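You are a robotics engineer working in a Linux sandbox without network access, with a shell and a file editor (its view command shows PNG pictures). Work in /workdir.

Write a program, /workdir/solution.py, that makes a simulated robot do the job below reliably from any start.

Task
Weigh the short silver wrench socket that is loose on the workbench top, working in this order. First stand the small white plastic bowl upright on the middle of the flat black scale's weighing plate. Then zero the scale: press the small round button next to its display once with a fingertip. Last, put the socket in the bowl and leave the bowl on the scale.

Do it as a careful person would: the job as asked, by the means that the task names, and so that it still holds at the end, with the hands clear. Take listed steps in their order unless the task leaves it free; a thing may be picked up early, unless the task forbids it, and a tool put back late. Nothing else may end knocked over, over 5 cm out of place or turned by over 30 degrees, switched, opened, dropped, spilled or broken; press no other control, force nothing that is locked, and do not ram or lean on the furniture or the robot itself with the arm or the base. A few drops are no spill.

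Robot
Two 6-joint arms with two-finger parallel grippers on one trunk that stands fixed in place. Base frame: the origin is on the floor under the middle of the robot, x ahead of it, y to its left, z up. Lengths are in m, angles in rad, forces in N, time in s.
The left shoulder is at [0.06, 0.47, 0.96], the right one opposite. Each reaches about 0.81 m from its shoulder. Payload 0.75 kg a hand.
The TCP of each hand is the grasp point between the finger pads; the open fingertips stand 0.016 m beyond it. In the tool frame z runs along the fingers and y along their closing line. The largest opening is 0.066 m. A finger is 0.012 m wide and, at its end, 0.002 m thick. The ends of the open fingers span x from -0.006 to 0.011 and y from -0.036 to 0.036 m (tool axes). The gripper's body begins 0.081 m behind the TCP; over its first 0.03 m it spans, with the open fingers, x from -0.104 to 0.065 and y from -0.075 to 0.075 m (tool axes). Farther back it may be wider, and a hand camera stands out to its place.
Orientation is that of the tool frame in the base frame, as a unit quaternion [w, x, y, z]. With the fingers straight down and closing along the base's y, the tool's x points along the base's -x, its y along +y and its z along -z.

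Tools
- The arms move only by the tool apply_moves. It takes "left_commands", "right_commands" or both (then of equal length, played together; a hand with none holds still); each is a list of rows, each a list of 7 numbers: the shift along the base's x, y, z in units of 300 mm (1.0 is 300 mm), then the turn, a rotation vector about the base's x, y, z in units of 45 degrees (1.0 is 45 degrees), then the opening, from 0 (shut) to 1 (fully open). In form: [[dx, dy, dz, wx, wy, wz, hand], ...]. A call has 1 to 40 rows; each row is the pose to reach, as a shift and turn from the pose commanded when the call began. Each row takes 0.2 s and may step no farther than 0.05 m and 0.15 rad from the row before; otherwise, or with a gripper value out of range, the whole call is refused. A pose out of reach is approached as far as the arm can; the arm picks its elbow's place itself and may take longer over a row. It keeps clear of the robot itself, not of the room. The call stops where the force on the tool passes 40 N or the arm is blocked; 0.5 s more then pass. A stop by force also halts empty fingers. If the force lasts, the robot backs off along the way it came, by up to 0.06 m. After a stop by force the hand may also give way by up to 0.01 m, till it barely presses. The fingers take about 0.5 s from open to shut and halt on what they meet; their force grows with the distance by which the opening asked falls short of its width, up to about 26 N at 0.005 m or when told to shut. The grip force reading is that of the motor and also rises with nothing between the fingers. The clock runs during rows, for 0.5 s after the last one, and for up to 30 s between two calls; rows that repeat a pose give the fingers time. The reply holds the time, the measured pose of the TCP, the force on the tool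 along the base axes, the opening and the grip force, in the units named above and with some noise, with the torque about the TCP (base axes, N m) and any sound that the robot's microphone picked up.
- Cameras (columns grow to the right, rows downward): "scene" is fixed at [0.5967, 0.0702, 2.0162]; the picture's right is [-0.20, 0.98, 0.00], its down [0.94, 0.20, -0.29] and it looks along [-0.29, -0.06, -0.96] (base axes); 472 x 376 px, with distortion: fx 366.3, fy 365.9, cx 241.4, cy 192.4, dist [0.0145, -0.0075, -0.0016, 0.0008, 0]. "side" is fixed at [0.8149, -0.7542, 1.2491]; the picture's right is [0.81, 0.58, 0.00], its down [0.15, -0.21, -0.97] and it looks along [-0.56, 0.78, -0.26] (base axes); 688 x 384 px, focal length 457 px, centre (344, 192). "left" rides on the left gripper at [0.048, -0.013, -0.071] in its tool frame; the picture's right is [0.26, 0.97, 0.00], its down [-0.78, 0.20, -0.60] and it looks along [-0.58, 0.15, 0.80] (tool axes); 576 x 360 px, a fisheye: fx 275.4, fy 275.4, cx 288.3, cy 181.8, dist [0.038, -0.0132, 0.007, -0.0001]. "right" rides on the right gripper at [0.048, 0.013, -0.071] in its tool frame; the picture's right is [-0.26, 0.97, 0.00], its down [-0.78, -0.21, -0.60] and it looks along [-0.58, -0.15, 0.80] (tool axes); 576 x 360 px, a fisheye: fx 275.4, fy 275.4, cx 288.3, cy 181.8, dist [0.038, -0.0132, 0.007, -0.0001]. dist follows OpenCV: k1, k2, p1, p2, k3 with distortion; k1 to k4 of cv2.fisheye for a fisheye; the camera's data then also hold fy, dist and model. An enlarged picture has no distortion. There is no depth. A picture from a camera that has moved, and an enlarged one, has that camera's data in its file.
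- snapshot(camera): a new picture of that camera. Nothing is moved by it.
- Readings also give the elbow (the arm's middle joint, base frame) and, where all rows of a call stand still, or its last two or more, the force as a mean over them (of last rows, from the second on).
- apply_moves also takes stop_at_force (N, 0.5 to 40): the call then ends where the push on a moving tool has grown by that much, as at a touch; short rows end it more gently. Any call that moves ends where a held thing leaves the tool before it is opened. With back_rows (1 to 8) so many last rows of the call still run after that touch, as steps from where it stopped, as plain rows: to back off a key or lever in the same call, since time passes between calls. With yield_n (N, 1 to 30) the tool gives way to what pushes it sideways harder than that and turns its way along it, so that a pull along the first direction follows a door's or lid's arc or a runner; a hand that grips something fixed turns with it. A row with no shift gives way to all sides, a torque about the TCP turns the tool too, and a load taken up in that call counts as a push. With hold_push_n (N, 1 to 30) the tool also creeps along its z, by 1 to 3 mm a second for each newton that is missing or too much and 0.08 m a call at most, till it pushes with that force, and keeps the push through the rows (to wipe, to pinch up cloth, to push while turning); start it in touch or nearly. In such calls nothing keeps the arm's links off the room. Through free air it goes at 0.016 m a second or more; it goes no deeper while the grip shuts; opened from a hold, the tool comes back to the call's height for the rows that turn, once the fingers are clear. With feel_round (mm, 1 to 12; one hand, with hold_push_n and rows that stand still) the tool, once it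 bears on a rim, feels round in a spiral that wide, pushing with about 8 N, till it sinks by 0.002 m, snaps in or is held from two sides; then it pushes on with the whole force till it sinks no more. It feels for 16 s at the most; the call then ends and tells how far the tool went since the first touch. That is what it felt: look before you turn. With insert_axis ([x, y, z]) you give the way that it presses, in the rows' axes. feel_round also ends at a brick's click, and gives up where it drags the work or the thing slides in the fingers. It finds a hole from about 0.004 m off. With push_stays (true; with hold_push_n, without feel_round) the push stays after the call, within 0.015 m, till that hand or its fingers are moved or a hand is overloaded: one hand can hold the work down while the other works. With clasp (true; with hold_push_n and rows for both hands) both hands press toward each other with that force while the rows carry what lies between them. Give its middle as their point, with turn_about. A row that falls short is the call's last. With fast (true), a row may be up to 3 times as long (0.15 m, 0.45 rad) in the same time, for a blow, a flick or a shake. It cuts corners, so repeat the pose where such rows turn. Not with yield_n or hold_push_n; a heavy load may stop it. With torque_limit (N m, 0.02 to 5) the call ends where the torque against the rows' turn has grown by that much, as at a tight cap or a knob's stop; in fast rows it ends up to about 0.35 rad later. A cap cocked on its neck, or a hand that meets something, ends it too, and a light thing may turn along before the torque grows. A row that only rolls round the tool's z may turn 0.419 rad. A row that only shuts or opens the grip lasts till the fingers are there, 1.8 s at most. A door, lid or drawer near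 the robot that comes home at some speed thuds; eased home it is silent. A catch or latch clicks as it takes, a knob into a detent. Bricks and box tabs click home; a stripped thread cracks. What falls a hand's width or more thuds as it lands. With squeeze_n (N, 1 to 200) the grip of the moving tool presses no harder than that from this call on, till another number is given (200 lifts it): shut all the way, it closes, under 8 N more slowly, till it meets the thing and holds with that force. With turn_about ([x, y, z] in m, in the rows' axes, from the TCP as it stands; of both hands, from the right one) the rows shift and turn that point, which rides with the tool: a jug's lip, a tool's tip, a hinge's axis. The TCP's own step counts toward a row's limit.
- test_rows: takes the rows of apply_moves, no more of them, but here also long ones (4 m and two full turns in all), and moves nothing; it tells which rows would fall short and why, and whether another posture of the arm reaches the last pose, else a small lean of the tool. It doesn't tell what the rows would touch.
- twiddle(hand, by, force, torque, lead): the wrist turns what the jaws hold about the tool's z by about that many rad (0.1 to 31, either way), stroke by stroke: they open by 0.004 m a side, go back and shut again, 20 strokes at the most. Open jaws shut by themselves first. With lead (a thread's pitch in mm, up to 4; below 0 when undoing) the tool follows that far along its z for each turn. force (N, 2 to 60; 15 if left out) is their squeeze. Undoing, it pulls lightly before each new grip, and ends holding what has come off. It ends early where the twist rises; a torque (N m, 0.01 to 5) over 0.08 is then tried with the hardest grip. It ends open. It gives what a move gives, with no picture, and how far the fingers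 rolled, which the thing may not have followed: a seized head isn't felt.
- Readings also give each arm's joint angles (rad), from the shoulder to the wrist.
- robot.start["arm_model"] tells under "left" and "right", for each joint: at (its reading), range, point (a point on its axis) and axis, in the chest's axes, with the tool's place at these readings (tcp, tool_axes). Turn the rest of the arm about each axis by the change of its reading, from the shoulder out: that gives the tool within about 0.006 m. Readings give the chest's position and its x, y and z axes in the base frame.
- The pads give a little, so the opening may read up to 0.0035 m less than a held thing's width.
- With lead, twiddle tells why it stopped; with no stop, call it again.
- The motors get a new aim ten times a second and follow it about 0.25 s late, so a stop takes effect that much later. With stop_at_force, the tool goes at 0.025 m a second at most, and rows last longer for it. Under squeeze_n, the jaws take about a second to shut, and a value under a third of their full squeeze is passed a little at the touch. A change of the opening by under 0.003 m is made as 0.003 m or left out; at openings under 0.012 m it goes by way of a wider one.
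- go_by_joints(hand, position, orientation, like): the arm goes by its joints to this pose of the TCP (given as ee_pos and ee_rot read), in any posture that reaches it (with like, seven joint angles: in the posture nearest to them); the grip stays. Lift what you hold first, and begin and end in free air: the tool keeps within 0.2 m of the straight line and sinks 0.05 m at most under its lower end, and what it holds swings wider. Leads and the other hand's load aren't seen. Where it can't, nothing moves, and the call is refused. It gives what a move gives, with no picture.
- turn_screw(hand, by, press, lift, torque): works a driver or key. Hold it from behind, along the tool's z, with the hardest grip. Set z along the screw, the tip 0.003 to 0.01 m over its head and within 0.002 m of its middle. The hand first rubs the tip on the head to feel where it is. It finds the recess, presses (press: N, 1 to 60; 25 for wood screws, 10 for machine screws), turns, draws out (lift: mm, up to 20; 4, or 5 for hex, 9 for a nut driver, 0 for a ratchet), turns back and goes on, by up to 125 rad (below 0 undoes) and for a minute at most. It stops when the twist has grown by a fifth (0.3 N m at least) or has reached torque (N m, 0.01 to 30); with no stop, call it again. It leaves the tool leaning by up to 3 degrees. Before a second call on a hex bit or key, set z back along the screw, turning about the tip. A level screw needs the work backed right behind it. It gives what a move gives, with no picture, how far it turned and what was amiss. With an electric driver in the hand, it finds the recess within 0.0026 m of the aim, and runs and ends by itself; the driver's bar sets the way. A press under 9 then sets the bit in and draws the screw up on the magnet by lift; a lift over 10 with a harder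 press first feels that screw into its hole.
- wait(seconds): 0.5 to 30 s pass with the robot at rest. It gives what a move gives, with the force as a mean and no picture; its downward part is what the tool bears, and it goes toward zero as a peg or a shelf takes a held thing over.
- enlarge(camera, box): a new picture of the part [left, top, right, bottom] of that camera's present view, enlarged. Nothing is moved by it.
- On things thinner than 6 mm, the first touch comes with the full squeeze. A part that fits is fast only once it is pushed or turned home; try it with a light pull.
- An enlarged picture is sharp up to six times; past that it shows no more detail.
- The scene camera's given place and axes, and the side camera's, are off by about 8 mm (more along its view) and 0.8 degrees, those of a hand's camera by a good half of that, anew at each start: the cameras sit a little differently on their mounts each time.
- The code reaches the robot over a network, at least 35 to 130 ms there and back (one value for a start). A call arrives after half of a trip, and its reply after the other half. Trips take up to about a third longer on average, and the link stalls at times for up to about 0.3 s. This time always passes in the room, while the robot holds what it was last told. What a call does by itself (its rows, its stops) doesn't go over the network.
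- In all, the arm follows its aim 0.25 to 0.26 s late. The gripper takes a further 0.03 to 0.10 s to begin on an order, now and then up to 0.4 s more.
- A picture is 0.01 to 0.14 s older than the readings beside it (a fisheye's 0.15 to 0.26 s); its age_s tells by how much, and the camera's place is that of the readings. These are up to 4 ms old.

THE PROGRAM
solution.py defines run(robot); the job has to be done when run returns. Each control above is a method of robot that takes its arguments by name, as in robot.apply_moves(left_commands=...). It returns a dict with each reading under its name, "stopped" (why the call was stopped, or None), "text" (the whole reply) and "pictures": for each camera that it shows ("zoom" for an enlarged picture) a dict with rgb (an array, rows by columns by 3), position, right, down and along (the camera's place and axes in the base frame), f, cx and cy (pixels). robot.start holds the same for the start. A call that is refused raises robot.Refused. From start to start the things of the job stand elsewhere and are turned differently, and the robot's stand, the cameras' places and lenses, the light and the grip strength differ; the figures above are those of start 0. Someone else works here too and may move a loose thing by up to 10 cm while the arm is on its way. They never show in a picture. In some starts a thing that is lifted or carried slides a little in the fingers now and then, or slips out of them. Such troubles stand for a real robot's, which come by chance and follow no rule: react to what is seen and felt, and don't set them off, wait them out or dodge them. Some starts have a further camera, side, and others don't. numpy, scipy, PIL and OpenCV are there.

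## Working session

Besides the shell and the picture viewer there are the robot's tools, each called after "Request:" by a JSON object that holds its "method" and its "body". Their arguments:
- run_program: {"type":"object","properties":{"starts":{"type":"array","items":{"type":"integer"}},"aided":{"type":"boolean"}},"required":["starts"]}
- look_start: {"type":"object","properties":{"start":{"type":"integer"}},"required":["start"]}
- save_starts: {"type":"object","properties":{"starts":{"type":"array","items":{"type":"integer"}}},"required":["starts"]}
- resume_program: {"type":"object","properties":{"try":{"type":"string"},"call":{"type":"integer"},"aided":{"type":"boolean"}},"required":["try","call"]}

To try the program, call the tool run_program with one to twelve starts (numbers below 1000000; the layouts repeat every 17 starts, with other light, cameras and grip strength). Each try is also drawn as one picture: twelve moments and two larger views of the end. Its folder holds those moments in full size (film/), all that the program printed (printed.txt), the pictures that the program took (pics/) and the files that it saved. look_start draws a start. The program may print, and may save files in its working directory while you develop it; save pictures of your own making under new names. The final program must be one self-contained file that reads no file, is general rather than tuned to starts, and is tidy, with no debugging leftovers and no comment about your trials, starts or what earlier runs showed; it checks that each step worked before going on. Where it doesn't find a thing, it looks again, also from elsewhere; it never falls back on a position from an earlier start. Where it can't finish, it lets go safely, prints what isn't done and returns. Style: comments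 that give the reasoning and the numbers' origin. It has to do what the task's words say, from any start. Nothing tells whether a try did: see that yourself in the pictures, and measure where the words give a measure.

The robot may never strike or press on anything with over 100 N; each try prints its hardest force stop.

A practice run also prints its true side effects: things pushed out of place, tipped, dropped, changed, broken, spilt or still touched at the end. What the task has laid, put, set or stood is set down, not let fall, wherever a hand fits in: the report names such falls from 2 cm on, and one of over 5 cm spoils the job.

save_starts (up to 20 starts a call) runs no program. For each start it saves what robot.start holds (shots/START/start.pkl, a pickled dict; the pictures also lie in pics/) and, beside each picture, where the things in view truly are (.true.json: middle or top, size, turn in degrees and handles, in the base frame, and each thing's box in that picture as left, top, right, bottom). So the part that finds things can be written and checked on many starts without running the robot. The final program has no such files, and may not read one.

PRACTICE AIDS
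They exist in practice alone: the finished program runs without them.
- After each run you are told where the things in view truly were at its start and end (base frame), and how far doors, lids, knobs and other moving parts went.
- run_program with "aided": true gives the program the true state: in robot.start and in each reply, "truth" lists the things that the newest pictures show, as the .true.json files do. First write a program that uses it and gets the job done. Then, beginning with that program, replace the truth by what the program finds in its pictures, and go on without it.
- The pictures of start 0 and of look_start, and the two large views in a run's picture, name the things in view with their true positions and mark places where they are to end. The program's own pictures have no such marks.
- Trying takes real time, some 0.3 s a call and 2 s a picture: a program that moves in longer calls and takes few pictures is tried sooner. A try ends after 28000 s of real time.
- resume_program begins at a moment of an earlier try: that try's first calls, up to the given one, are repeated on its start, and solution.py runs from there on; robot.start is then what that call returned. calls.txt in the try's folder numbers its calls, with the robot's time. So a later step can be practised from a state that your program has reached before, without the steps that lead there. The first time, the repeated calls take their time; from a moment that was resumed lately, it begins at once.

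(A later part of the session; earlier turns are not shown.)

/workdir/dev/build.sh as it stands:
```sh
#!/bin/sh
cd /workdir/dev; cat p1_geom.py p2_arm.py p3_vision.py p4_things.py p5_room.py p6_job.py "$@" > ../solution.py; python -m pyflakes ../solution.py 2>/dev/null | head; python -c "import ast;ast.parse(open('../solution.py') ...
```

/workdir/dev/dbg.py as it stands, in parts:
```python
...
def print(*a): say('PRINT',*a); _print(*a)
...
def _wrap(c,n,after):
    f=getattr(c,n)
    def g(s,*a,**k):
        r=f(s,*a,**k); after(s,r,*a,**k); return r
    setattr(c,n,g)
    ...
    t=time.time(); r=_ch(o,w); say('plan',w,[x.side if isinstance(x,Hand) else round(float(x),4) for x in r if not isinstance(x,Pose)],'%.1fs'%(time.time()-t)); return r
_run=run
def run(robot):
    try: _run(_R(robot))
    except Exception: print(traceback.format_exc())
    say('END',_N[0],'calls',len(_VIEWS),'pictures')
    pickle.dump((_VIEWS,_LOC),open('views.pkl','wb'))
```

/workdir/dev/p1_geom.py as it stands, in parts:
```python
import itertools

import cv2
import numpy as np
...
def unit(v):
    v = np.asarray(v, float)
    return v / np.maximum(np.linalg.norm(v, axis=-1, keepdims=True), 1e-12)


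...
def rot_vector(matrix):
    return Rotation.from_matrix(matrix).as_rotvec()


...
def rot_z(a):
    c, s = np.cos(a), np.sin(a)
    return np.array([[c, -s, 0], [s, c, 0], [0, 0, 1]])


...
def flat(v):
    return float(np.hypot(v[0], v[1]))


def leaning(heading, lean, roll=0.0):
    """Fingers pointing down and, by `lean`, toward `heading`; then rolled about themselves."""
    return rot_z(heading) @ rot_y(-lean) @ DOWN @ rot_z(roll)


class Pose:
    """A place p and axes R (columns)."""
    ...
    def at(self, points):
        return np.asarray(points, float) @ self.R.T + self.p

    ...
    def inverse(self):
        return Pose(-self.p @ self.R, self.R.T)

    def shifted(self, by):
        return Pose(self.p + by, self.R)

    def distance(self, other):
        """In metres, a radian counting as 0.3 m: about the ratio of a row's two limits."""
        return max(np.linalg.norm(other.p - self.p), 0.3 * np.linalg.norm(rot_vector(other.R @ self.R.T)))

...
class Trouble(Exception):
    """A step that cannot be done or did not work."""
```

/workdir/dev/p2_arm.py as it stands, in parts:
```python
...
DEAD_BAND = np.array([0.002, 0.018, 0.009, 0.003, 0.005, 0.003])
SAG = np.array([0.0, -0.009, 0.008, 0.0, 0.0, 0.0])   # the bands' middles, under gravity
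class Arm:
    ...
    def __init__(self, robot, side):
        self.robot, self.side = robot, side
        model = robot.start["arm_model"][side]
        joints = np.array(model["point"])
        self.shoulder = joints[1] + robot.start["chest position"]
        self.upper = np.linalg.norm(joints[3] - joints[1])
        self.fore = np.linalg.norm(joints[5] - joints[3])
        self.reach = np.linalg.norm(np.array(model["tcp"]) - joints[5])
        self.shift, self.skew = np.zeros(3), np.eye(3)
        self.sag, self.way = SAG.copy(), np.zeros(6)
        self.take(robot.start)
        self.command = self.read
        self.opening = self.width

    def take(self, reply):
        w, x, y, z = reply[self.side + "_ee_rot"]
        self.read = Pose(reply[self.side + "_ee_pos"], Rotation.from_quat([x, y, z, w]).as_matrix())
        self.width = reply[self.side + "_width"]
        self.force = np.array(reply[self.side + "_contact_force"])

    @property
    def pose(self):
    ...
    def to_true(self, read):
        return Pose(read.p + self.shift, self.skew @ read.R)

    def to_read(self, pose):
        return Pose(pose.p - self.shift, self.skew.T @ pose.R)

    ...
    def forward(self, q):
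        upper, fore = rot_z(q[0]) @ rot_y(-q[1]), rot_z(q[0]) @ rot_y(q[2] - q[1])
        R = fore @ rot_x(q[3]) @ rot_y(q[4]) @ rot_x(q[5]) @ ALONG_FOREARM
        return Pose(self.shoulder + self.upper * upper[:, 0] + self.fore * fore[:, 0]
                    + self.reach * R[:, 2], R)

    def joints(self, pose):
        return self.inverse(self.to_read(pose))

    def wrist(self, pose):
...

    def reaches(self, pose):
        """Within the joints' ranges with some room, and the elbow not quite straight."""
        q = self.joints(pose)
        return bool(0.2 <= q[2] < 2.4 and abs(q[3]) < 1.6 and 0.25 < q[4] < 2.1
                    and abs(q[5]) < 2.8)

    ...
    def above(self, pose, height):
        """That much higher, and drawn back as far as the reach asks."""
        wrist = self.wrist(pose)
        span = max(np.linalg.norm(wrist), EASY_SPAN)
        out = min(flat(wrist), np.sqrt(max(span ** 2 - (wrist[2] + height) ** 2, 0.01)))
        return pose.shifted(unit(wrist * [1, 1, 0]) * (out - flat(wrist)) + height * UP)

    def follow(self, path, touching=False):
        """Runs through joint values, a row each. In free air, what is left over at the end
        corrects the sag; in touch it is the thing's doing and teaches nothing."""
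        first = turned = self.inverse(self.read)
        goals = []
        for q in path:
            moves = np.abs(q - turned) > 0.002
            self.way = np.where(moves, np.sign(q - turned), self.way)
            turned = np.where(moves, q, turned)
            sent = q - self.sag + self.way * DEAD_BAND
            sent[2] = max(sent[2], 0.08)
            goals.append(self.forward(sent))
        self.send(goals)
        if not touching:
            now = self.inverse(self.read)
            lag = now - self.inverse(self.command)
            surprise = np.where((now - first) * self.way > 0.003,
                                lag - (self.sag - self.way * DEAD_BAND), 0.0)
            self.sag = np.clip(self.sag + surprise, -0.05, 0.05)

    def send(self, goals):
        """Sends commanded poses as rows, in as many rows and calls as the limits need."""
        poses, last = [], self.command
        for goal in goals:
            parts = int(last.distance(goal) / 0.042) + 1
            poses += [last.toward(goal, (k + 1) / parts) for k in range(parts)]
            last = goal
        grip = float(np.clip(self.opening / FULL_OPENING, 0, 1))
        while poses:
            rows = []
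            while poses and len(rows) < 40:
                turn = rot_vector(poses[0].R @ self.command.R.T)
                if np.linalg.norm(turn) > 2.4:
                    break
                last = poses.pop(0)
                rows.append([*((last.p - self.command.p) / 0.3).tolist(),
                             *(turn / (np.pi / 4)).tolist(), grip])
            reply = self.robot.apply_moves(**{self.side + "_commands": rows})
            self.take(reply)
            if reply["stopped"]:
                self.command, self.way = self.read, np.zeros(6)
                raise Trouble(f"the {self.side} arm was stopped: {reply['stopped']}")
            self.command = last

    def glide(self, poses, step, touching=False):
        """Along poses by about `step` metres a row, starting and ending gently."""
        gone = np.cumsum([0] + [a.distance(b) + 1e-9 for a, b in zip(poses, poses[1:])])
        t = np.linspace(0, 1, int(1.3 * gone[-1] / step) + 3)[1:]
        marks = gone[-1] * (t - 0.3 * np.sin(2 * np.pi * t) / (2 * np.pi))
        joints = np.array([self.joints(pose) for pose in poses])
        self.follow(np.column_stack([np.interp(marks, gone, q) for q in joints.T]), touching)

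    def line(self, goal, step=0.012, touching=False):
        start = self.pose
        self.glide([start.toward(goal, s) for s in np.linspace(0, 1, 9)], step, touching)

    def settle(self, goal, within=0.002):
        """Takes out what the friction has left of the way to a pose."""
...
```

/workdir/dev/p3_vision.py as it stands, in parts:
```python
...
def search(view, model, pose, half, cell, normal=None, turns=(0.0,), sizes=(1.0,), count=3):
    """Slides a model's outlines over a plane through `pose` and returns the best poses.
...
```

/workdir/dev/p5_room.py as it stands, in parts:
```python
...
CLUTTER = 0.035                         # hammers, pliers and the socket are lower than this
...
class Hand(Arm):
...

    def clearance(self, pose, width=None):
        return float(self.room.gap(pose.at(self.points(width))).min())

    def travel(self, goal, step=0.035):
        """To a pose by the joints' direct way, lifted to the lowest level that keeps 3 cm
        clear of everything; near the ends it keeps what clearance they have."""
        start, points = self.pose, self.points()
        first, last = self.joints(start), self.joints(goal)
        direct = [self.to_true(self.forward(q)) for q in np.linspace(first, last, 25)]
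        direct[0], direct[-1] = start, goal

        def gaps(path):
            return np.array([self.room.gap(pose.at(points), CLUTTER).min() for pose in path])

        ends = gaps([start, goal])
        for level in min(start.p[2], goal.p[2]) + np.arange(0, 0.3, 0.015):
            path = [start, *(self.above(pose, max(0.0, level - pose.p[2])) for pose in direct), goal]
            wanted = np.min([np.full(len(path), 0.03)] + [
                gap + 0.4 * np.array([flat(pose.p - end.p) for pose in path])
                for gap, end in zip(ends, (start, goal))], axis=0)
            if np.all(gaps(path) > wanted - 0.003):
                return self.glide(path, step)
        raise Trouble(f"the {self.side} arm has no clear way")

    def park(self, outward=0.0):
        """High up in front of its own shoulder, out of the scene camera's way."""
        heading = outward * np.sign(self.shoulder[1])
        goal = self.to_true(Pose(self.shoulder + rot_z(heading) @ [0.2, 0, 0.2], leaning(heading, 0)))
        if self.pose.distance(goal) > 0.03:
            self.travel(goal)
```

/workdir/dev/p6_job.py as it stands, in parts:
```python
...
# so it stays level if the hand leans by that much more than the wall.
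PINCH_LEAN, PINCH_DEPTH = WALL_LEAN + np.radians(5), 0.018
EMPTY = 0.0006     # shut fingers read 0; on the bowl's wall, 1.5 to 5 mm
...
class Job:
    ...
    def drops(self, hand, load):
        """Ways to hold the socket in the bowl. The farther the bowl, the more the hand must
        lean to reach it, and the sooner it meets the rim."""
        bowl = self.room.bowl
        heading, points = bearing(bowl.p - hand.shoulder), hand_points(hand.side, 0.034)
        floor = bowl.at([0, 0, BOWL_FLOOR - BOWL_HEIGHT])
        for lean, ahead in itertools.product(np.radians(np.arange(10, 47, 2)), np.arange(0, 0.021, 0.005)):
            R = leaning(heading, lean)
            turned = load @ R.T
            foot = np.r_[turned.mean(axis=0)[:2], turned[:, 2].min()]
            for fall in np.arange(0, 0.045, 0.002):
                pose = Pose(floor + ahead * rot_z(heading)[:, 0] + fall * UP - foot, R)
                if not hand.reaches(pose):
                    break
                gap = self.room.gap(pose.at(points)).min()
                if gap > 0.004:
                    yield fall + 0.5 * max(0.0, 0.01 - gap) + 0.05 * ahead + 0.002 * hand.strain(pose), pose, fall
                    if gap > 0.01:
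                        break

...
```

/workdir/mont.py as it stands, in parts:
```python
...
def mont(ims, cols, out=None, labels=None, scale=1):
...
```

```bash
cd /workdir/dev; ./build.sh dbg.py; ls /workdir/runs/009_start4 /workdir/runs/009_start4/film; sed 's/ F \[[^]]*\]//; s/  */ /g' /workdir/runs/009_start4/log.txt | cut -c1-150; cat /workdir/shots/4/pics/*scene*.true.json | head -c 3000
```

```text
/workdir/runs/009_start4:
calls.txt
film
film.png
fit_004_scale.jpg
fit_006_scale.jpg
fit_008_bowl.jpg
fit_011_bowl.jpg
fit_014_bowl.jpg
fit_019_bowl.jpg
fit_022_bowl.jpg
fit_030_scale.jpg
fit_031_bowl.jpg
fit_034_scale.jpg
fit_037_scale.jpg
fit_043_scale.jpg
fit_047_socket.jpg
fit_050_socket.jpg
fit_053_socket.jpg
fit_058_socket.jpg
fit_065_socket.jpg
fit_067_socket.jpg
fit_068_socket.jpg
fit_069_socket.jpg
fit_070_socket.jpg
fit_073_socket.jpg
fit_075_socket.jpg
fit_076_socket.jpg
fit_077_socket.jpg
fit_078_socket.jpg
fit_083_socket.jpg
fit_085_socket.jpg
fit_086_socket.jpg
fit_087_socket.jpg
fit_088_socket.jpg
fit_091_socket.jpg
fit_093_socket.jpg
fit_094_socket.jpg
fit_095_socket.jpg
fit_096_socket.jpg
fit_101_socket.jpg
fit_103_socket.jpg
fit_104_socket.jpg
fit_105_socket.jpg
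fit_106_socket.jpg
fit_109_socket.jpg
fit_111_socket.jpg
fit_112_socket.jpg
fit_113_socket.jpg
fit_114_socket.jpg
log.txt
pics
printed.txt
solution.py
views.pkl

/workdir/runs/009_start4/film:
00_0s.png
01_5s.png
02_18s.png
03_38s.png
04_55s.png
05_62s.png
06_80s.png
07_90s.png
08_101s.png
09_109s.png
10_116s.png
11_130s.png
 0.0 calib left True 0.97
 3.3 move#1 l to [ 260. 470.1 1159.8] lean 0 bend 1.48 err [-1.9 1.1 8.5] top 1.176 w 0.0660
 3.3 calib right True 0.96
 4.6 move#2 r to [ 260. -469.9 1159.8] lean 0 bend 1.48 err [-1.9 -0.3 4. ] top 1.160 w 0.0660
 4.6 locate#4 scale scene OK seen 1.00 match 0.96 -guess [ 1.4 -0.7 -7.6] tilt 1.5 -true [-2.6 -6.7 -7.6] 0
 4.6 find scale [467.4 83.3 910.4]
 4.6 caddy 152.99894312774924
 4.6 locate#6 scale scene OK seen 1.00 match 0.96 -guess [ 0.1 -0.1 0.3] tilt 1.5 -true [-2.5 -6.8 -7.3] 0
 4.6 find scale [467.5 83.2 910.4]
 4.6 locate#8 bowl scene OK seen 1.00 match 0.99 -guess [ 3.8 -3.7 12.6] tilt 0.3 -true [ -1.4 -11.2 5. ] 0
 4.6 find bowl [457.8 267.2 968.4]
 4.6 off centre 185.9 [-27.7 183.8]
 4.6 plan carry the bowl to the plate ['left'] 0.1s
 8.6 move#9 l to [ 461.3 360.3 1040.7] lean 21 bend 1.29 err [-6.1 -3.6 -7.3] top 1.168 w 0.0660
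 9.7 locate#11 bowl hand OK seen 0.71 match 0.94 -guess [0.3 9.5 6.3] tilt 1.1 -true [-2.9 2.6 -1.3] 0
 9.7 adjust l [-0.6 -8.4 -7.7] [-1. -0.3 0. ]
 9.7 plan carry the bowl to the plate ['left'] 0.1s
 11.6 move#12 l to [ 461.3 345.9 1003.4] lean 21 bend 1.36 err [ 0.6 0. -1.1] top 1.026 w 0.0550
 12.7 locate#14 bowl hand OK seen 0.62 match 0.95 -guess [-0. 0.1 0.1] tilt 0.5 -true [-3.2 -6.7 -7.4] 0
 12.7 adjust l [-0.8 -8.5 -8. ] [-1.2 -0.8 -0. ]
 15.0 move#15 l to [461.3 331.4 966.1] lean 21 bend 1.44 err [ 0.4 -1.1 0.2] top 1.001 w 0.0550
 15.0 settle [ 0.4 -1.1 0.2]
 16.4 grip 0.0 0.002
 18.5 move#17 l to [461.8 329.6 999.9] lean 21 bend 1.35 err [ 0.3 -0.4 -1.3] top 1.000 w 0.0020
 19.5 locate#19 bowl hand OK seen 0.33 match 1.00 -guess [-8.1 2.8 4.5] tilt 3.6 -true [-4.1 -2.5 -5.9] 6
 23.3 move#20 l to [ 505.4 142.4 1001.7] lean 18 bend 0.46 err [-0.2 -0.8 0.7] top 1.029 w 0.0020
 24.4 locate#22 bowl hand OK seen 0.33 match 1.00 -guess [ 0.2 -0.3 -0.9] tilt 1.7 -true [-1.6 -3.6 -7. ] 3
 25.9 move#23 l to [512.5 138.6 991.1] lean 17 bend 0.35 err [ 2.9 -2.5 -4.5] top 1.001 w 0.0020
 27.9 settle [-0.6 -0.7 -2.4]
 29.3 move#26 l to [512.5 138.6 981.1] lean 17 bend 0.42 err [-1. 0. 3.6] top 0.989 w 0.0020
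 31.4 grip 0.03 0.03
 33.7 move#28 l to [ 518.9 155. 1041.7] lean 18 bend 0.00 err [-19. 7.5 -42.6] top 1.042 w 0.0300
 38.1 move#29 l to [ 259.2 461.6 1151.8] lean 1 bend 1.48 err [ 0.7 1.2 14.1] top 1.161 w 0.0660
 38.1 locate#30 scale scene OK seen 1.00 match 0.96 -guess [-0.2 0.1 -0.5] tilt 1.5 -true [-2.7 -6.7 -8.1] 0
 38.1 find scale [467.4 83.2 910.4]
 38.1 locate#31 bowl scene OK seen 1.00 match 1.00 -guess [-0.8 -2.8 12.2] tilt 0.0 -true [-0.3 -8.5 4.6] 0
 38.1 find bowl [483.3 82.4 986.4]
 38.1 off centre 2.2 [-2. -0.9]
 38.1 plan reach the button ['left'] 0.1s
 43.5 move#32 l to [383.5 30.5 989.6] lean 10 bend 0.77 err [ -8. -0.7 -13.5] top 1.166 w 0.0000
 44.6 locate#34 scale hand OK seen 0.59 match 0.97 -guess [3.4 0.1 1.7] tilt 1.3 -true [ 0.7 -6.6 -5.8] 0
 44.6 adjust l [-2.8 -8.1 -7.3] [-1.5 0.5 -0.1]
 46.4 move#35 l to [383.5 30.5 949.6] lean 10 bend 0.90 err [ -6. 8.1 -13.3] top 0.976 w 0.0000
 47.5 locate#37 scale hand OK seen 0.44 match 0.95 -guess [0. 0.1 0.2] tilt 0.2 -true [-2.6 -6.6 -7.4] 0
 47.5 adjust l [-2.6 -8.8 -7.6] [-1.3 0.6 0.2]
 47.5 zero? None
 49.3 move#38 l to [383.5 30.5 936.6] lean 10 bend 0.94 err [-0.5 -2.4 4.7] top 0.937 w 0.0000
 50.2 settle [ 0.9 0.4 -1.4]
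 51.9 move#40 l to [383.5 30.5 924.6] lean 10 bend 0.97 err [-0.3 0.6 2.9] top 0.935 w 0.0000
 53.9 move#41 l to [383.5 30.5 959.6] lean 10 bend 0.88 err [-0.4 0.5 -4.8] top 0.960 w 0.0000
 54.9 locate#43 scale hand OK seen 0.57 match 0.96 -guess [ 0.3 -0.3 0. ] tilt 0.2 -true [-2.3 -7.1 -7.5] 0
 54.9 adjust l [-2.9 -8. -7.2] [-1.5 0.7 0.1]
 54.9 zero? True
 56.9 move#44 l to [383. 31.2 995.9] lean 10 bend 0.76 err [-0.2 1.1 1.8] top 0.996 w 0.0000
 61.9 move#45 l to [ 257.1 462.1 1152.6] lean 2 bend 1.48 err [-1.8 -0.3 14.2] top 1.153 w 0.0660
 61.9 locate#47 socket scene OK seen 1.00 match 0.81 -guess [ 0.8 1. 11.6] tilt 0.0 -true [ 0.8 -6. -1.9] 0
 61.9 find socket [ 568.5 -168.1 920.4]
 61.9 plan reach the socket ['right'] 0.0s
 67.2 move#48 r to [ 559.7 -173.4 1003.5] lean 15 bend 0.59 err [ 0. -1.6 -15.9] top 1.165 w 0.0660
 68.2 locate#50 socket hand OK seen 1.00 match 1.00 -guess [-0.3 9.2 15.5] tilt 1.3 -true [0.2 2.1 1.9] 0
 68.2 adjust r [ 0.3 -9.2 -15.5] [0. 0. 0.]
 69.8 move#51 r to [ 564.1 -170.7 956.2] lean 15 bend 0.62 err [-1.6 0.9 -1.3] top 0.972 w 0.0660
 70.9 locate#53 socket hand OK seen 1.00 match 0.98 -guess [-0.9 0.7 -0.7] tilt 1.4 -true [ -0.3 -6.4 -14.2] 0
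 70.9 adjust r [ 1.2 -9.9 -14.8] [0. 0. 0.]
 73.3 move#54 r to [ 568.6 -168.1 924.9] lean 15 bend 0.69 err [ 1. -0.6 1.3] top 0.955 w 0.0500
 73.3 settle [ 1. -0.6 1.3]
 74.7 grip 0.0 0.0256
 76.3 move#56 r to [ 569.5 -168.3 945.4] lean 15 bend 0.62 err [-0.4 0. -0.9] top 0.945 w 0.0256
 77.4 locate#58 socket hand OK seen 0.74 match 0.97 -guess [ 0.2 -0.7 -0.5] tilt 1.2 -true [ -0.5 -6.5 -13.7] 1
 77.4 plan reach into the bowl [0.03] 0.1s
 79.7 CALL 59 apply_moves stopped in row 5 (right hand): the held thing left the tool; the commanded pose is now the measured one []
 79.7 PRINT Trying again: the right arm was stopped: stopped in row 5 (right hand): the held thing left the tool; the commanded pose is now the measur
 80.7 grip 0.066 0.066
 81.9 grip 0.02 0.02
 84.3 move#62 r to [ 515.9 -199.8 1072.1] lean 15 bend 0.59 err [ 0.8 1.6 12.3] top 1.072 w 0.0200
 85.5 grip 0.066 0.0658
 89.5 move#64 r to [ 261.2 -479.8 1145. ] lean 0 bend 1.48 err [-5.1 0.4 6.6] top 1.155 w 0.0658
 89.5 locate#65 socket scene NONE seen 1.00 match 0.33 -guess [ 10.1 -29.2 -2.6] tilt 0.0 -true [ -0.4 -4.3 -15.2] 90
 89.5 locate#67 socket scene NONE seen 1.00 match 0.26 -guess [ -0.4 -10.1 -3.1] tilt 0.1 -true [-195.4 254.9 -15.7] 90
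 89.5 locate#68 socket scene NONE seen 1.00 match 0.21 -guess [-3.5 10.6 -7. ] tilt 0.1 -true [-196.5 295.6 -19.5] 90
 89.5 locate#69 socket scene NONE seen 1.00 match 0.36 -guess [ 2.4 -1.5 -0.3] tilt 0.0 -true [ 1.4 -4.5 -12.8] 90
 89.5 locate#70 socket scene NONE seen 1.00 match 0.33 -guess [ -5.2 -3.1 -14.8] tilt 0.1 -true [-266.2 43.9 -27.3] 90
 89.5 find socket None
 93.0 move#71 l to [ 222.1 575. 1152.6] lean 2 bend 1.48 err [ 3.4 3.9 -5.5] top 1.166 w 0.0660
 95.2 move#72 r to [ 226.3 -592.7 1145. ] lean 0 bend 1.48 err [ 0.4 -1.4 -3.6] top 1.152 w 0.0658
 95.2 locate#73 socket scene NONE seen 1.00 match 0.31 -guess [ 11. -28.3 -1.7] tilt 0.0 -true [ 0.6 -3.4 -14.2] 90
 95.2 locate#75 socket scene NONE seen 1.00 match 0.26 -guess [ -0.4 -10.1 -3. ] tilt 0.1 -true [-195.4 254.9 -15.5] 90
 95.2 locate#76 socket scene NONE seen 1.00 match 0.21 -guess [-3.8 10.7 -8.2] tilt 0.1 -true [-196.8 295.7 -20.8] 90
 95.2 locate#77 socket scene NONE seen 1.00 match 0.38 -guess [ 2.5 -1.6 -1.3] tilt 0.0 -true [ 1.5 -4.6 -13.8] 90
 95.2 locate#78 socket scene NONE seen 1.00 match 0.31 -guess [ -5.3 -3.1 -15. ] tilt 0.1 -true [-266.3 43.9 -27.6] 90
 95.2 find socket None
 95.2 PRINT Trying again: the socket is not to be seen.
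 97.4 grip 0.066 0.066
 99.6 move#80 l to [ 257.1 462.1 1152.6] lean 2 bend 1.48 err [-2.9 1.3 3.3] top 1.153 w 0.0660
100.6 grip 0.066 0.0658
102.8 move#82 r to [ 261.2 -479.8 1145. ] lean 0 bend 1.48 err [ 0.3 -0.9 4.6] top 1.145 w 0.0658
102.8 locate#83 socket scene NONE seen 1.00 match 0.36 -guess [ 10. -29.6 -6.6] tilt 0.1 -true [ -0.5 -4.7 -19.2] 90
102.8 locate#85 socket scene NONE seen 1.00 match 0.29 -guess [ -0.4 -10. -3. ] tilt 0.1 -true [-195.4 255. -15.5] 90
102.8 locate#86 socket scene NONE seen 1.00 match 0.21 -guess [-3.3 10.5 -6.2] tilt 0.1 -true [-196.3 295.5 -18.7] 90
102.8 locate#87 socket scene NONE seen 1.00 match 0.33 -guess [ 1.6 -2.5 -4.3] tilt 0.0 -true [ 0.6 -5.5 -16.8] 90
102.8 locate#88 socket scene NONE seen 1.00 match 0.21 -guess [-2.5 1. 2.4] tilt 0.1 -true [162.5 362. -10.1] 90
102.8 find socket None
106.3 move#89 l to [ 222.1 575. 1152.6] lean 2 bend 1.48 err [ 4. -0.2 -3.1] top 1.156 w 0.0660
108.5 move#90 r to [ 226.3 -592.7 1145. ] lean 0 bend 1.48 err [ 0.6 0.5 -5. ] top 1.150 w 0.0658
108.5 locate#91 socket scene NONE seen 1.00 match 0.36 -guess [ 11.1 -29.2 -11.3] tilt 0.1 -true [ 0.7 -4.3 -23.8] 90
108.5 locate#93 socket scene NONE seen 1.00 match 0.29 -guess [ -0.4 -10. -3.1] tilt 0.1 -true [-195.4 255. -15.7] 90
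108.5 locate#94 socket scene NONE seen 1.00 match 0.21 -guess [-3.7 10.7 -7.7] tilt 0.1 -true [-196.7 295.7 -20.2] 90
108.5 locate#95 socket scene NONE seen 1.00 match 0.33 -guess [ 2.4 -1.8 -3.2] tilt 0.0 -true [ 1.4 -4.8 -15.8] 90
108.5 locate#96 socket scene NONE seen 1.00 match 0.31 -guess [ -5.2 -3.1 -14.7] tilt 0.1 -true [-266.2 43.9 -27.3] 90
108.5 find socket None
108.5 PRINT Trying again: the socket is not to be seen.
110.8 grip 0.066 0.066
113.0 move#98 l to [ 257.1 462.1 1152.6] lean 2 bend 1.48 err [-3. 1.1 4.3] top 1.153 w 0.0660
114.0 grip 0.066 0.0658
116.2 move#100 r to [ 261.2 -479.8 1145. ] lean 0 bend 1.48 err [-0.1 -0.1 4.1] top 1.145 w 0.0658
116.2 locate#101 socket scene NONE seen 1.00 match 0.33 -guess [ 10.1 -29.1 -3.1] tilt 0.0 -true [ -0.4 -4.2 -15.7] 90
116.2 locate#103 socket scene NONE seen 1.00 match 0.29 -guess [ -0.3 -10.1 -2.7] tilt 0.1 -true [-195.3 254.9 -15.2] 90
116.2 locate#104 socket scene NONE seen 1.00 match 0.21 -guess [-3.5 10.6 -6.9] tilt 0.1 -true [-196.5 295.6 -19.5] 90
116.2 locate#105 socket scene NONE seen 1.00 match 0.38 -guess [ 2.5 -1.7 -2.6] tilt 0.0 -true [ 1.5 -4.7 -15.1] 90
116.2 locate#106 socket scene NONE seen 1.00 match 0.29 -guess [ -5.1 -3. -14.1] tilt 0.1 -true [-266.1 44. -26.6] 90
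116.2 find socket None
119.6 move#107 l to [ 222.1 575. 1152.6] lean 2 bend 1.48 err [ 1.7 -0.3 -3.6] top 1.157 w 0.0660
121.8 move#108 r to [ 226.3 -592.7 1145. ] lean 0 bend 1.48 err [-0.4 0.4 -4.8] top 1.149 w 0.0658
121.8 locate#109 socket scene NONE seen 1.00 match 0.36 -guess [ 11.1 -29.2 -12.1] tilt 0.0 -true [ 0.6 -4.4 -24.6] 90
121.8 locate#111 socket scene NONE seen 1.00 match 0.26 -guess [ -0.5 -10. -3.3] tilt 0.1 -true [-195.5 255. -15.8] 90
121.8 locate#112 socket scene NONE seen 1.00 match 0.21 -guess [-3.6 10.6 -7.5] tilt 0.1 -true [-196.6 295.6 -20.1] 90
121.8 locate#113 socket scene NONE seen 1.00 match 0.38 -guess [ 2.4 -1.8 -3.3] tilt 0.0 -true [ 1.4 -4.8 -15.9] 90
121.8 locate#114 socket scene NONE seen 1.00 match 0.31 -guess [-1.9 -0.7 2.1] tilt 0.0 -true [163.1 362.3 -10.4] 90
121.8 find socket None
121.8 PRINT Not done: putting the socket in the bowl (the socket is not to be seen).
124.0 grip 0.066 0.066
126.2 move#116 l to [ 257.1 462.1 1152.6] lean 2 bend 1.48 err [-1.5 0.9 2.9] top 1.153 w 0.0660
127.2 grip 0.066 0.0658
129.4 move#118 r to [ 261.2 -479.8 1145. ] lean 0 bend 1.48 err [-1. 0.6 5.6] top 1.145 w 0.0658
129.4 END 118 calls 56 pictures
{"time_s": 0.0, "things": [{"name": "plastic bowl", "centre": [0.461, 0.274, 0.938], "size": [0.132, 0.126, 0.076], "yaw": -172.0, "tilt": 0, "foot_top_z": [0.9, 0.976], "box": [340, 209, 390, 258]}, {"name": "parts scale pan", "top": [0.488, 0.09, 0.918], "size": [0.146, 0.14], "yaw": -90.0}, {"name": "parts scale tare button", "centre": [0.384, 0.035, 0.919], "handles": [[0.384, 0.035, 0.921]], "moves": "slides", "axis": [0.0, 0.0, -1.0], "now": -0.0, "shut_open": [0.0, 0.002], "box": [267, 212, 273, 218]}, {"name": "socket", "centre": [0.568, -0.161, 0.92], "size": [0.026, 0.026, 0.028], "yaw": 19.0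, "tilt": 0, "foot_top_z": [0.906, 0.934], "box": [199, 283, 210, 293]}, {"name": "combination pliers", "centre": [0.475, -0.443, 0.908], "size": [0.18, 0.038, 0.01], "yaw": -8.0, "tilt": 0, "foot_top_z": [0.903, 0.913], "box": [95, 228, 105, 295]}, {"name": "pliers jaw", "centre": [0.473, -0.423, 0.908], "moves": "turns", "axis": [0.0, 0.0, 1.0], "pivot": [0.523, -0.443, 0.908], "now": 0.0, "shut_open": [0.0, 28.0], "box": [95, 229, 118, 295]}, {"name": "parts scale", "centre": [0.47, 0.09, 0.909], "size": [0.17, 0.22, 0.018], "yaw": -90.0, "tilt": 0, "foot_top_z": [0.9, 0.918], "box": [259, 204, 328, 287]}, {"name": "green mat", "centre": [0.515, -0.21, 0.904], "size": [0.3, 0.2, 0.003], "yaw": -90.0, "tilt": 0, "foot_top_z": [0.903, 0.906], "box": [131, 230, 243, 312]}, {"name": "sandpaper sheet", "centre": [0.612, -0.627, 0.903], "corners": [[0.743, -0.713, 0.903], [0.603, -0.471, 0.903], [0.482, -0.541, 0.903], [0.622, -0.783, 0.903]], "top_z": 0.904, "own_corners": [[0.482, -0.541, 0.903], [0.622, -0.783, 0.903], [0.743, -0.713, 0.903], [0.603, -0.471, 0.903]], "lies_open": 1.0, "box": [0, 266, 86, 359]}, {"name": "wooden lath", "centre": [0.63, -0.61, 0.913], "size": [0.3, 0.03, 0.02], "yaw": -78.0, "tilt": 0, "foot_top_z": [0.903, 0.923], "box": [0, 303, 94, 342]}, {"name": "woodworking vise jaw", "centre": [0.275, -0.17, 0.835], "moves": "slides", "axis": [1.0, 0.0, 0.0], "now": 0.0, "shut_open": [-0.12, 0.044], "box": [162, 174, 232, 201]}]}
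```

View /workdir/start0/pics/000_side.png

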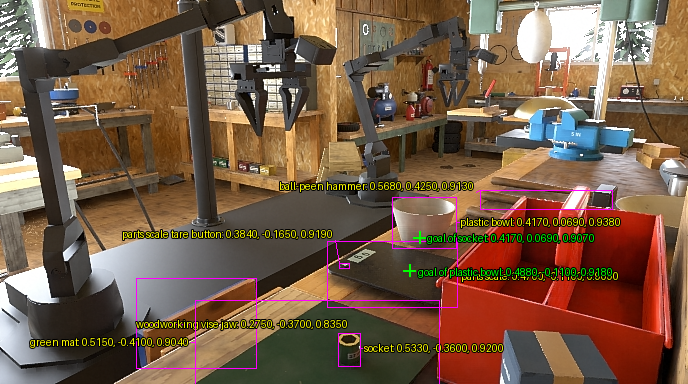

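```bash
cd /workdir/runs; for s in 1 5; do echo == $s; sed 's/ F \[[^]]*\]//; s/  */ /g' 009_start$s/log.txt | grep -v "locate\|adjust" | cut -c1-230 | head -48; done; cat /workdir/dev/e6.py; cat 010_start5/printed.txt | cut -c1-200 | head -40
```

```text
== 1
 0.0 calib left True 0.95
 4.1 move#1 l to [ 259.9 469.9 1159.9] lean 0 bend 1.48 err [-1.6 2.7 10.2] top 1.190 w 0.0660
 4.1 calib right True 0.96
 8.0 move#2 r to [ 259.9 -470.1 1159.9] lean 0 bend 1.48 err [-2.4 -1.5 8.7] top 1.181 w 0.0660
 8.0 find scale [476.7 -59.5 918. ]
 8.0 caddy 153.11421253957315
 8.0 find scale [476.7 -59.5 918. ]
 8.0 find bowl [437.1 131.4 976. ]
 8.0 off centre 199.4 [-57.6 190.9]
 8.0 plan carry the bowl to the plate ['left'] 0.1s
 12.8 move#9 l to [ 373.7 199.7 1048.2] lean 21 bend 1.52 err [-15.2 -6.1 -8.8] top 1.170 w 0.0660
 14.0 plan carry the bowl to the plate ['left'] 0.1s
 15.9 move#12 l to [ 383.9 189.5 1010.9] lean 21 bend 1.56 err [ 0.7 -0.7 -2.2] top 1.039 w 0.0550
 19.4 move#15 l to [394.1 179.3 973.6] lean 21 bend 1.61 err [1.6 2.6 1.7] top 1.008 w 0.0550
 21.4 settle [-2.5 0.4 -1.3]
 22.9 grip 0.0 0.0041
 24.9 move#19 l to [ 391.2 180.8 1007.6] lean 21 bend 1.53 err [ 1. -1.1 -0.4] top 1.008 w 0.0041
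 30.0 move#22 l to [ 452.7 11.3 1017.5] lean 17 bend 0.30 err [-2.4 -1. -1.1] top 1.053 w 0.0041
 32.8 move#25 l to [ 458.7 4.9 1005.5] lean 17 bend 0.22 err [ 1. -0.7 -12.1] top 1.013 w 0.0041
 34.8 settle [ -2.7 2.3 -12.7]
 36.5 move#28 l to [458.7 4.9 995.5] lean 17 bend 0.32 err [-3.9 3.9 -3.5] top 0.995 w 0.0043
 37.7 grip 0.03 0.0305
 39.9 move#30 l to [ 448.5 24.2 1044.2] lean 14 bend 0.00 err [-12.8 14. -63. ] top 1.044 w 0.0305
 45.0 move#31 l to [ 267.2 463.9 1159.5] lean 3 bend 1.48 err [3.6 2.5 8.8] top 1.165 w 0.0660
 45.0 find scale [476.7 -59.7 918. ]
 45.0 find bowl [469.8 21.2 994. ]
 45.0 off centre 84.6 [-24.9 80.8]
 45.0 plan carry the bowl to the plate ['right'] 0.1s
 51.4 move#36 r to [ 378.9 0.5 1066.2] lean 21 bend 0.41 err [-14.1 4.4 -12.6] top 1.176 w 0.0660
 52.5 plan carry the bowl to the plate ['right'] 0.1s
 54.4 move#39 r to [ 392.9 4.2 1028.9] lean 21 bend 0.61 err [ 0.5 4.6 -5.7] top 1.054 w 0.0550
 57.7 move#42 r to [406.8 8. 991.6] lean 21 bend 0.67 err [-0.4 -2.2 -1.6] top 1.023 w 0.0550
 57.7 settle [-0.4 -2.2 -1.6]
 59.1 grip 0.0 0.0019
 61.1 move#44 r to [ 404.7 1.8 1024.6] lean 21 bend 0.59 err [ 1.1 1.2 12.1] top 1.025 w 0.0019
 64.0 move#47 r to [ 433.8 -61.5 1007.9] lean 18 bend 0.81 err [-2.4 -0.8 -4.9] top 1.038 w 0.0019
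 66.5 move#50 r to [435. -61.5 998.8] lean 16 bend 0.79 err [ 0.6 -1.4 4.6] top 1.003 w 0.0019
 67.6 settle [0.1 0.6 0.5]
 69.2 move#52 r to [435. -61.5 988.8] lean 16 bend 0.83 err [ 2.1 -1. 2. ] top 0.999 w 0.0019
 70.4 grip 0.03 0.03
 72.6 move#54 r to [ 420. -64.1 1046.4] lean 16 bend 0.69 err [ 3. -1. -0.9] top 1.046 w 0.0300
 77.5 move#55 r to [ 269.3 -469.8 1160.3] lean 1 bend 1.48 err [-2.7 -4.1 5.1] top 1.161 w 0.0660
 77.5 find scale [476.6 -59.6 918. ]
 77.5 find bowl [497.4 -60. 994. ]
 77.5 off centre 2.9 [ 2.8 -0.5]
 77.5 plan reach the button ['right'] 0.1s
 82.1 move#58 r to [ 393.3 -115.3 997.1] lean 5 bend 1.09 err [-11.6 3.2 -11.6] top 1.165 w 0.0000
 85.1 move#61 r to [ 393.3 -115.3 957.1] lean 5 bend 1.21 err [ 4.3 -2.5 -0.3] top 0.986 w 0.0000
== 5
 0.0 calib left True 0.95
 4.0 move#1 l to [ 260.1 469.8 1159.8] lean 0 bend 1.48 err [-1.8 3.1 11. ] top 1.187 w 0.0661
 4.0 calib right True 1.00
 7.9 move#2 r to [ 260.1 -470.2 1159.8] lean 0 bend 1.48 err [-3.1 -1.6 8.6] top 1.181 w 0.0661
 7.9 find scale [532.9 -57.8 909.8]
 7.9 caddy 152.52332469157247
 7.9 find scale [532.9 -57.8 909.8]
 7.9 find bowl [486.9 134.5 967.8]
 7.9 off centre 202.4 [-64. 192.]
 7.9 plan carry the bowl to the plate ['left'] 0.1s
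 16.9 move#10 l to [ 428.5 212.7 1033.5] lean 29 bend 1.55 err [-15.1 -6.1 -11.4] top 1.171 w 0.0661
 17.9 plan carry the bowl to the plate ['left'] 0.0s
 20.4 move#13 l to [437.4 199.3 994.1] lean 36 bend 1.56 err [-1. -1.5 0.9] top 1.017 w 0.0551
 23.9 move#16 l to [460. 192.4 961.8] lean 36 bend 1.52 err [-0. 1.7 0.8] top 0.994 w 0.0551
 23.9 settle [-0. 1.7 0.8]
 25.2 grip 0.0 0.003
 27.2 move#18 l to [460.4 193.6 997.5] lean 36 bend 1.44 err [ 0.5 0.5 -4.3] top 0.997 w 0.0030
 31.2 CALL 21 apply_moves None ['left hand out of reach, approached as far as the arm can: row 11 (row 11: the arm is stretched; short by 0.004 m and 0.0 rad)']
 31.2 move#21 l to [530.8 3.9 998.5] lean 33 bend 0.00 err [-11.9 34.5 19.7] top 1.024 w 0.0030
 35.5 move#24 l to [535.2 -0.9 987.8] lean 31 bend 0.00 err [-23.5 32.9 -6.4] top 1.024 w 0.0027
 37.4 settle [-41.4 42.6 -9.1]
 42.5 move#27 l to [535.2 -0.9 977.8] lean 31 bend 0.00 err [-41.4 40.2 3. ] top 0.979 w 0.0034
 43.7 grip 0.03 0.0304
 46.0 CALL 29 apply_moves None ['left hand out of reach, approached as far as the arm can: row 9 (row 9: the arm is stretched; short by 0.006 m and 0.0 rad)']
 46.0 move#29 l to [ 467.7 40.5 1006.3] lean 23 bend 0.26 err [-12.7 12.2 43.3] top 1.006 w 0.0304
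 47.3 CALL 30 apply_moves None ['left hand out of reach, approached as far as the arm can: row 1 (row 1: the arm is stretched; short by 0.024 m and 0.052 rad)']
 49.8 move#31 l to [ 216.8 440.4 1154.4] lean 3 bend 1.48 err [ 149.1 -340.2 -118.2] top 1.173 w 0.0661
 49.8 find scale [532.9 -57.9 909.8]
 49.8 find bowl [555.9 10.4 985.8]
 49.8 off centre 68.3 [ 5. 68.2]
 49.8 plan carry the bowl to the plate ['right'] 0.1s
 55.4 move#36 r to [ 492.5 -57.9 1058.1] lean 21 bend 0.33 err [ -9.2 8.6 -14.5] top 1.177 w 0.0661
 56.4 plan carry the bowl to the plate ['right'] 0.1s
 57.8 move#39 r to [ 502.7 -47.7 1020.8] lean 21 bend 0.44 err [-0.1 1. 0.6] top 1.035 w 0.0551
 61.3 move#42 r to [512.9 -37.5 983.5] lean 21 bend 0.48 err [ 0.8 -0.2 -4.4] top 1.020 w 0.0551
 63.2 settle [-0.7 -1.2 -1.2]
 64.6 grip 0.0 0.0034
 66.7 move#46 r to [ 499.9 -48.5 1019.5] lean 21 bend 0.49 err [-1. -0. 0.8] top 1.020 w 0.0034
 69.3 move#49 r to [ 502.5 -96.6 1006.1] lean 16 bend 0.67 err [ 1.3 -0. 0.3] top 1.023 w 0.0030
 71.9 move#52 r to [502.5 -96.2 994.7] lean 16 bend 0.70 err [ 0.1 -0.7 3.7] top 1.007 w 0.0030
 72.8 settle [ 0.2 -0.2 -1.7]
 74.2 move#54 r to [502.5 -96.2 984.7] lean 16 bend 0.74 err [ 0. -0.2 1.2] top 0.993 w 0.0030
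 75.3 grip 0.03 0.03
 77.5 move#56 r to [ 488.4 -105.9 1043.7] lean 16 bend 0.65 err [0.3 0.1 1.6] top 1.044 w 0.0300
 81.9 move#57 r to [ 271.2 -463.5 1150.8] lean 2 bend 1.48 err [-1.5 -1.1 14.5] top 1.153 w 0.0661
 81.9 find scale [532.9 -57.8 909.8]
 81.9 find bowl [552.1 -57.6 985.8]
 81.9 off centre 1.2 [ 1.2 -0. ]
import re
def run(robot):
    np.set_printoptions(precision=4,suppress=True,linewidth=200)
    a=Arm(robot,'right')
    def probe(tag):
        out=[]
        for d in ([0.8,0,-0.4],[0.3,0.7,-0.4],[0.4,0,0.5]):
            t=robot.test_rows(right_commands=[[*(np.array(d)/0.3),0,0,0,1]])['text']
            mine=np.linalg.norm(a.wrist(a.command.shifted(d)))-0.60586
            out.append((re.findall(r'short by ([\d.]+) m and ([\d.]+)',t),round(float(mine),4)))
        print(tag,out)
    def stretch():
        for bend in (0.6,0.4,0.3,0.2,0.15,0.1,0.15,0.2,0.3,0.5):
            q=np.array([0.3,0.45+bend/2,bend,0,1.6-bend/2,0]); g=a.forward(q)
            if bend==0.6: a.line(g,0.035)
            a.send([g,g]); r=robot.wait(seconds=0.5)
            print(bend,'ik(read)-cmd',a.inverse(a.read)-q,'joints',r['right_joint angles'],(a.read.p-g.p)*1e3)
    probe('start')
    goal=Pose(a.shoulder+[0.2,0,0.2],DOWN)
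    r=robot.go_by_joints(hand='right',position=goal.p.tolist(),orientation=[0,0,1,0],like=robot.start['right_joint angles']); a.take(r); print(r['text'][:200],r['clock'],a.read.p-goal.p)
    a.command=goal; probe('if goal'); a.command=a.read; probe('if read'); a.command=goal
    stretch()
start [([('0.689', '0.0')], 0.4579), ([('0.761', '0.0')], 0.5595), ([('0.609', '0.0')], 0.5352)]
clock: 2.1
left_ee_pos: [0.2713, 0.1032, 1.1621]
left_ee_rot: [-0.003, 0.0, 1.0, 0.006]
left_contact_force: [-4.2, 8.3, -7.8]
left_moment: [-0.3, -0.1, 0.0]
left_width: 0.0661
left_grasp_force: 0.1
le 2.1 [ 0.0031  0.0011 -0.003 ]
if goal [([('0.484', '0.0')], 0.3941), ([('0.318', '0.0')], 0.2544), ([('0.537', '0.0')], 0.4756)]
if read [([('0.484', '0.0')], 0.4008), ([('0.318', '0.0')], 0.2592), ([('0.537', '0.0')], 0.4769)]
0.6 ik(read)-cmd [-0.0009 -0.0175 -0.0048  0.0008  0.0049 -0.0021] joints [0.3, 0.644, 0.0, 0.791, -0.002, 1.306, -0.002] [ 1.0113 -0.1267 -9.1576]
0.4 ik(read)-cmd [-0.0003 -0.007   0.0154  0.0005 -0.0047 -0.0014] joints [0.3, 0.735, 0.0, 0.607, -0.002, 1.398, -0.003] [-0.3149 -0.1871 -9.6627]
0.3 ik(read)-cmd [-0.0006  0.0061  0.0419  0.0006 -0.0181 -0.0017] joints [0.298, 0.771, 0.0, 0.531, -0.002, 1.436, -0.003] [ -1.172   -0.6277 -10.1962]
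0.2 ik(read)-cmd [-0.0009  0.0089  0.0476  0.0007 -0.021  -0.0019] joints [0.298, 0.817, 0.0, 0.442, -0.002, 1.48, -0.002] [ -0.7419  -0.6702 -10.0765]
0.15 ik(read)-cmd [-0.0008  0.003   0.0348  0.0007 -0.014  -0.0018] joints [0.298, 0.85, 0.0, 0.375, 0.0, 1.513, -0.002] [-0.2414 -0.4412 -9.5205]
0.1 ik(read)-cmd [-0.0006  0.0172  0.0652  0.0006 -0.0303 -0.0016] joints [0.298, 0.859, 0.0, 0.36, 0.0, 1.52, -0.002] [ -0.4162  -0.4118 -10.2   ]
0.15 ik(read)-cmd [-0.0004 -0.0017  0.0272  0.0003 -0.0136 -0.0018] joints [0.298, 0.859, 0.0, 0.358, 0.0, 1.52, -0.002] [ 0.5586 -0.0412 -9.8205]
0.2 ik(read)-cmd [-0.0005 -0.029   0.0082 -0.0005  0.0012 -0.001 ] joints [0.298, 0.853, 0.0, 0.403, 0.0, 1.501, -0.003] [  1.1581  -0.0702 -21.1765]
0.3 ik(read)-cmd [-0.0004 -0.0517 -0.0029 -0.0015  0.0082 -0.0027] joints [0.298, 0.827, 0.0, 0.492, 0.0, 1.459, -0.003] [  2.128    0.0723 -31.6962]
0.5 ik(read)-cmd [-0.0003 -0.0465  0.0062 -0.0016  0.0043 -0.0025] joints [0.298, 0.721, 0.0, 0.705, 0.0, 1.353, -0.003] [  1.2178  -0.1519 -30.9809]
```

```bash
cd /workdir/dev; cp -r /workdir/dev /workdir/dev_v1; python - <<'E'
import re
s=open('p1_geom.py').read()
s=s.replace("import itertools\n","import itertools\nimport re\n")
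open('p1_geom.py','w').write(s)
s=open('p2_arm.py').read()
s=s.replace('''        self.sag, self.way = SAG.copy(), np.zeros(6)
        self.take(robot.start)
        self.command = self.read
''','''        self.sag, self.way = SAG.copy(), np.zeros(6)
        self.take(robot.start)
        self.command, self.anchored = self.read, False
''')
s=s.replace('''        self.force = np.array(reply[self.side + "_contact_force"])
''','''        self.force = np.array(reply[self.side + "_contact_force"])
        self.angles = [float(a) for a in reply[self.side + "_joint angles"]]
''')
s=s.replace('''    def joints(self, pose):
        return self.inverse(self.to_read(pose))
''','''    def bent(self, read, bend):
        """Drawn toward the shoulder until the elbow is bent by at least so much."""
        wrist = read.p - self.reach * read.R[:, 2] - self.shoulder
        span = (self.upper + self.fore) * np.cos(bend / 2)
        return read.shifted(-unit(wrist) * max(0.0, np.linalg.norm(wrist) - span))

    def joints(self, pose):
        return self.inverse(self.bent(self.to_read(pose), 0.2))
''')
s=s.replace('''    def reaches(self, pose):
        """Within the joints' ranges with some room, and the elbow not quite straight."""
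        q = self.joints(pose)
        return bool(0.2 <= q[2] < 2.4''','''    def reaches(self, pose, bend=0.35):
        """Within the joints' ranges with some room, and the elbow bent by at least so much."""
        q = self.inverse(self.to_read(pose))
        return bool(bend <= q[2] < 2.4''')
s=s.replace('''            sent = q - self.sag + self.way * DEAD_BAND
            sent[2] = max(sent[2], 0.08)
            goals.append(self.forward(sent))
''','''            goals.append(self.bent(self.forward(q - self.sag + self.way * DEAD_BAND), 0.1))
''')
s=s.replace("np.clip(self.sag + surprise, -0.05, 0.05)","np.clip(self.sag + surprise, -0.08, 0.08)")
old=s[s.index("        while poses:\n"):s.index("    def glide(")]
new='''        while poses:
            rows = []
            for pose in poses[:40]:
                turn = rot_vector(pose.R @ self.command.R.T)
                if np.linalg.norm(turn) > 2.4:
                    break
                rows.append([*((pose.p - self.command.p) / 0.3).tolist(),
                             *(turn / (np.pi / 4)).tolist(), grip])
            reply = self.robot.apply_moves(**{self.side + "_commands": rows})
            self.take(reply)
            if reply["stopped"]:
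                self.command, self.way, self.anchored = self.read, np.zeros(6), False
                raise Trouble(f"the {self.side} arm was stopped: {reply['stopped']}")
            short = re.search(r"out of reach.*?row (\\d+)", reply["text"])    # such a row is a call's last
            done = int(short.group(1)) if short else len(rows)
            self.command, poses = poses[done - 1], poses[done:]
            self.anchored &= not short

    def anchor(self, pose):
        """Rows count from the commanded pose, which no reading tells; a goal given outright does."""
        goal = self.to_read(pose)
        x, y, z, w = Rotation.from_matrix(goal.R).as_quat().tolist()
        reply = self.robot.go_by_joints(hand=self.side, position=goal.p.tolist(),
                                        orientation=[w, x, y, z], like=self.angles)
        self.take(reply)
        self.anchored = not reply["stopped"]
        self.command, self.sag = goal if self.anchored else self.read, SAG.copy()

'''
s=s.replace(old,new)
open('p2_arm.py','w').write(s)

s=open('p5_room.py').read()
old=s[s.index("    def clearance("):]
new='''    def travel(self, goal, step=0.035):
        """To a pose by the joints' direct way, lifted only as far as it takes to keep clear of
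        everything: by 3 cm, or by 2 cm with a load, which is carried low in case it slips.
        Near the ends it keeps what clearance they have."""
        start, points = self.pose, self.points()
        margin, clutter = (0.02, 0.02) if len(self.load) else (0.03, CLUTTER)
        direct = [self.to_true(self.forward(q))
                  for q in np.linspace(self.joints(start), self.joints(goal), 25)]

        def gap(pose):
            return self.room.gap(pose.at(points), clutter).min()

        levels = []
        for pose in direct:
            wanted = min(margin, *(gap(end) + 0.4 * flat(pose.p - end.p) for end in (start, goal)))
            blocked = [lift for lift in np.arange(0, 0.25, 0.01)
                       if gap(self.above(pose, lift)) < wanted - 0.003]
            levels.append(pose.p[2] + max(blocked, default=-0.01) + 0.01)
        gone = np.cumsum([0] + [a.distance(b) for a, b in zip(direct, direct[1:])])
        levels = np.max(levels - 1.2 * np.abs(gone[:, None] - gone), axis=1)    # no steeper than 50 degrees
        self.glide([start, *(self.above(pose, level - pose.p[2]) for pose, level in zip(direct, levels)),
                    goal], step)

    def park(self, outward=0.0):
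        """High up in front of its own shoulder, out of the scene camera's way."""
        heading = outward * np.sign(self.shoulder[1])
        goal = self.to_true(Pose(self.shoulder + rot_z(heading) @ [0.2, 0, 0.2], leaning(heading, 0)))
        if self.pose.distance(goal) > 0.03:
            self.travel(goal)
        if not self.anchored:
            self.anchor(goal)
'''
s=s.replace(old,new)
open('p5_room.py','w').write(s)
s=open('p6_job.py').read()
s=s.replace("if not hand.reaches(pose):\n                    break","if not hand.reaches(pose, 0.22):\n                    break")
s=s.replace("WALL_LEAN + np.radians(5), 0.018","WALL_LEAN, 0.018")
open('p6_job.py','w').write(s)
s=open('dbg.py').read()
s=s.replace("_run=run\n","""_LAG=[]
_wrap(Arm,'follow',lambda s,r,path,touching=False: _LAG.append((s.side,touching,len(s.load),s.anchored,s.inverse(s.command),s.inverse(s.read),s.way.copy(),np.array(path))))
_run=run
""")
s=s.replace("pickle.dump((_VIEWS,_LOC),open('views.pkl','wb'))","pickle.dump((_VIEWS,_LOC),open('views.pkl','wb')); pickle.dump(_LAG,open('lag.pkl','wb'))")
open('dbg.py','w').write(s)
E
python - <<'E'
import pickle,sys
sys.path.insert(0,'/workdir/dev')
exec(open('/workdir/dev/lib.py').read())
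V,L=pickle.load(open('/workdir/runs/009_start4/views.pkl','rb'))
for p in V:
    if p['call'] in (65,69): print(p['call'],p['rgb'].shape,p['truth']['socket'])
ims=[p['rgb'][:,:,::-1] for p in V if p['call'] in (46,47,50,53,58,69)]
mont(ims,3,'/workdir/m.png',scale=0.8)
for s in range(17):
    d=start(s); print(s,d['left_ee_pos'],d['right_ee_pos'])
E
```

```text
65 (376, 472, 3) {'name': 'socket', 'centre': [0.579, -0.193, 0.919], 'size': [0.026, 0.026, 0.028], 'yaw': 38.0, 'tilt': 90, 'foot_top_z': [0.904, 0.935]}
69 (376, 472, 3) {'name': 'socket', 'centre': [0.579, -0.193, 0.919], 'size': [0.026, 0.026, 0.028], 'yaw': 38.0, 'tilt': 90, 'foot_top_z': [0.904, 0.935]}
0 [0.3004, 0.47, 1.1586] [0.2824, -0.2142, 1.1634]
1 [0.2744, 0.096, 1.162] [0.2629, -0.1225, 1.1623]
2 [0.3006, 0.4705, 1.1603] [0.2565, -0.1362, 1.1623]
3 [0.3005, 0.4698, 1.1604] [0.3041, -0.1825, 1.1626]
4 [0.3049, 0.1814, 1.1628] [0.3005, -0.4706, 1.1582]
5 [0.2716, 0.1028, 1.1619] [0.2637, -0.1213, 1.1621]
6 [0.2804, 0.2164, 1.1634] [0.3007, -0.4703, 1.1582]
7 [0.3008, 0.4703, 1.1591] [0.2928, -0.1997, 1.163]
8 [0.278, 0.0855, 1.1611] [0.3056, -0.1796, 1.163]
9 [0.3057, 0.1795, 1.1624] [0.3007, -0.4698, 1.1582]
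10 [0.2998, 0.1902, 1.1637] [0.3004, -0.4704, 1.158]
11 [0.2691, 0.6402, 1.1542] [0.2568, -0.1345, 1.162]
12 [0.3004, 0.4697, 1.1594] [0.2997, -0.1893, 1.1629]
13 [0.2528, 0.6576, 1.1539] [0.2613, -0.1261, 1.1624]
14 [0.2848, 0.2108, 1.1628] [0.3006, -0.4697, 1.1586]
15 [0.2772, 0.221, 1.1638] [0.3003, -0.4698, 1.1584]
16 [0.2619, 0.6486, 1.1546] [0.3068, -0.1776, 1.1629]
```

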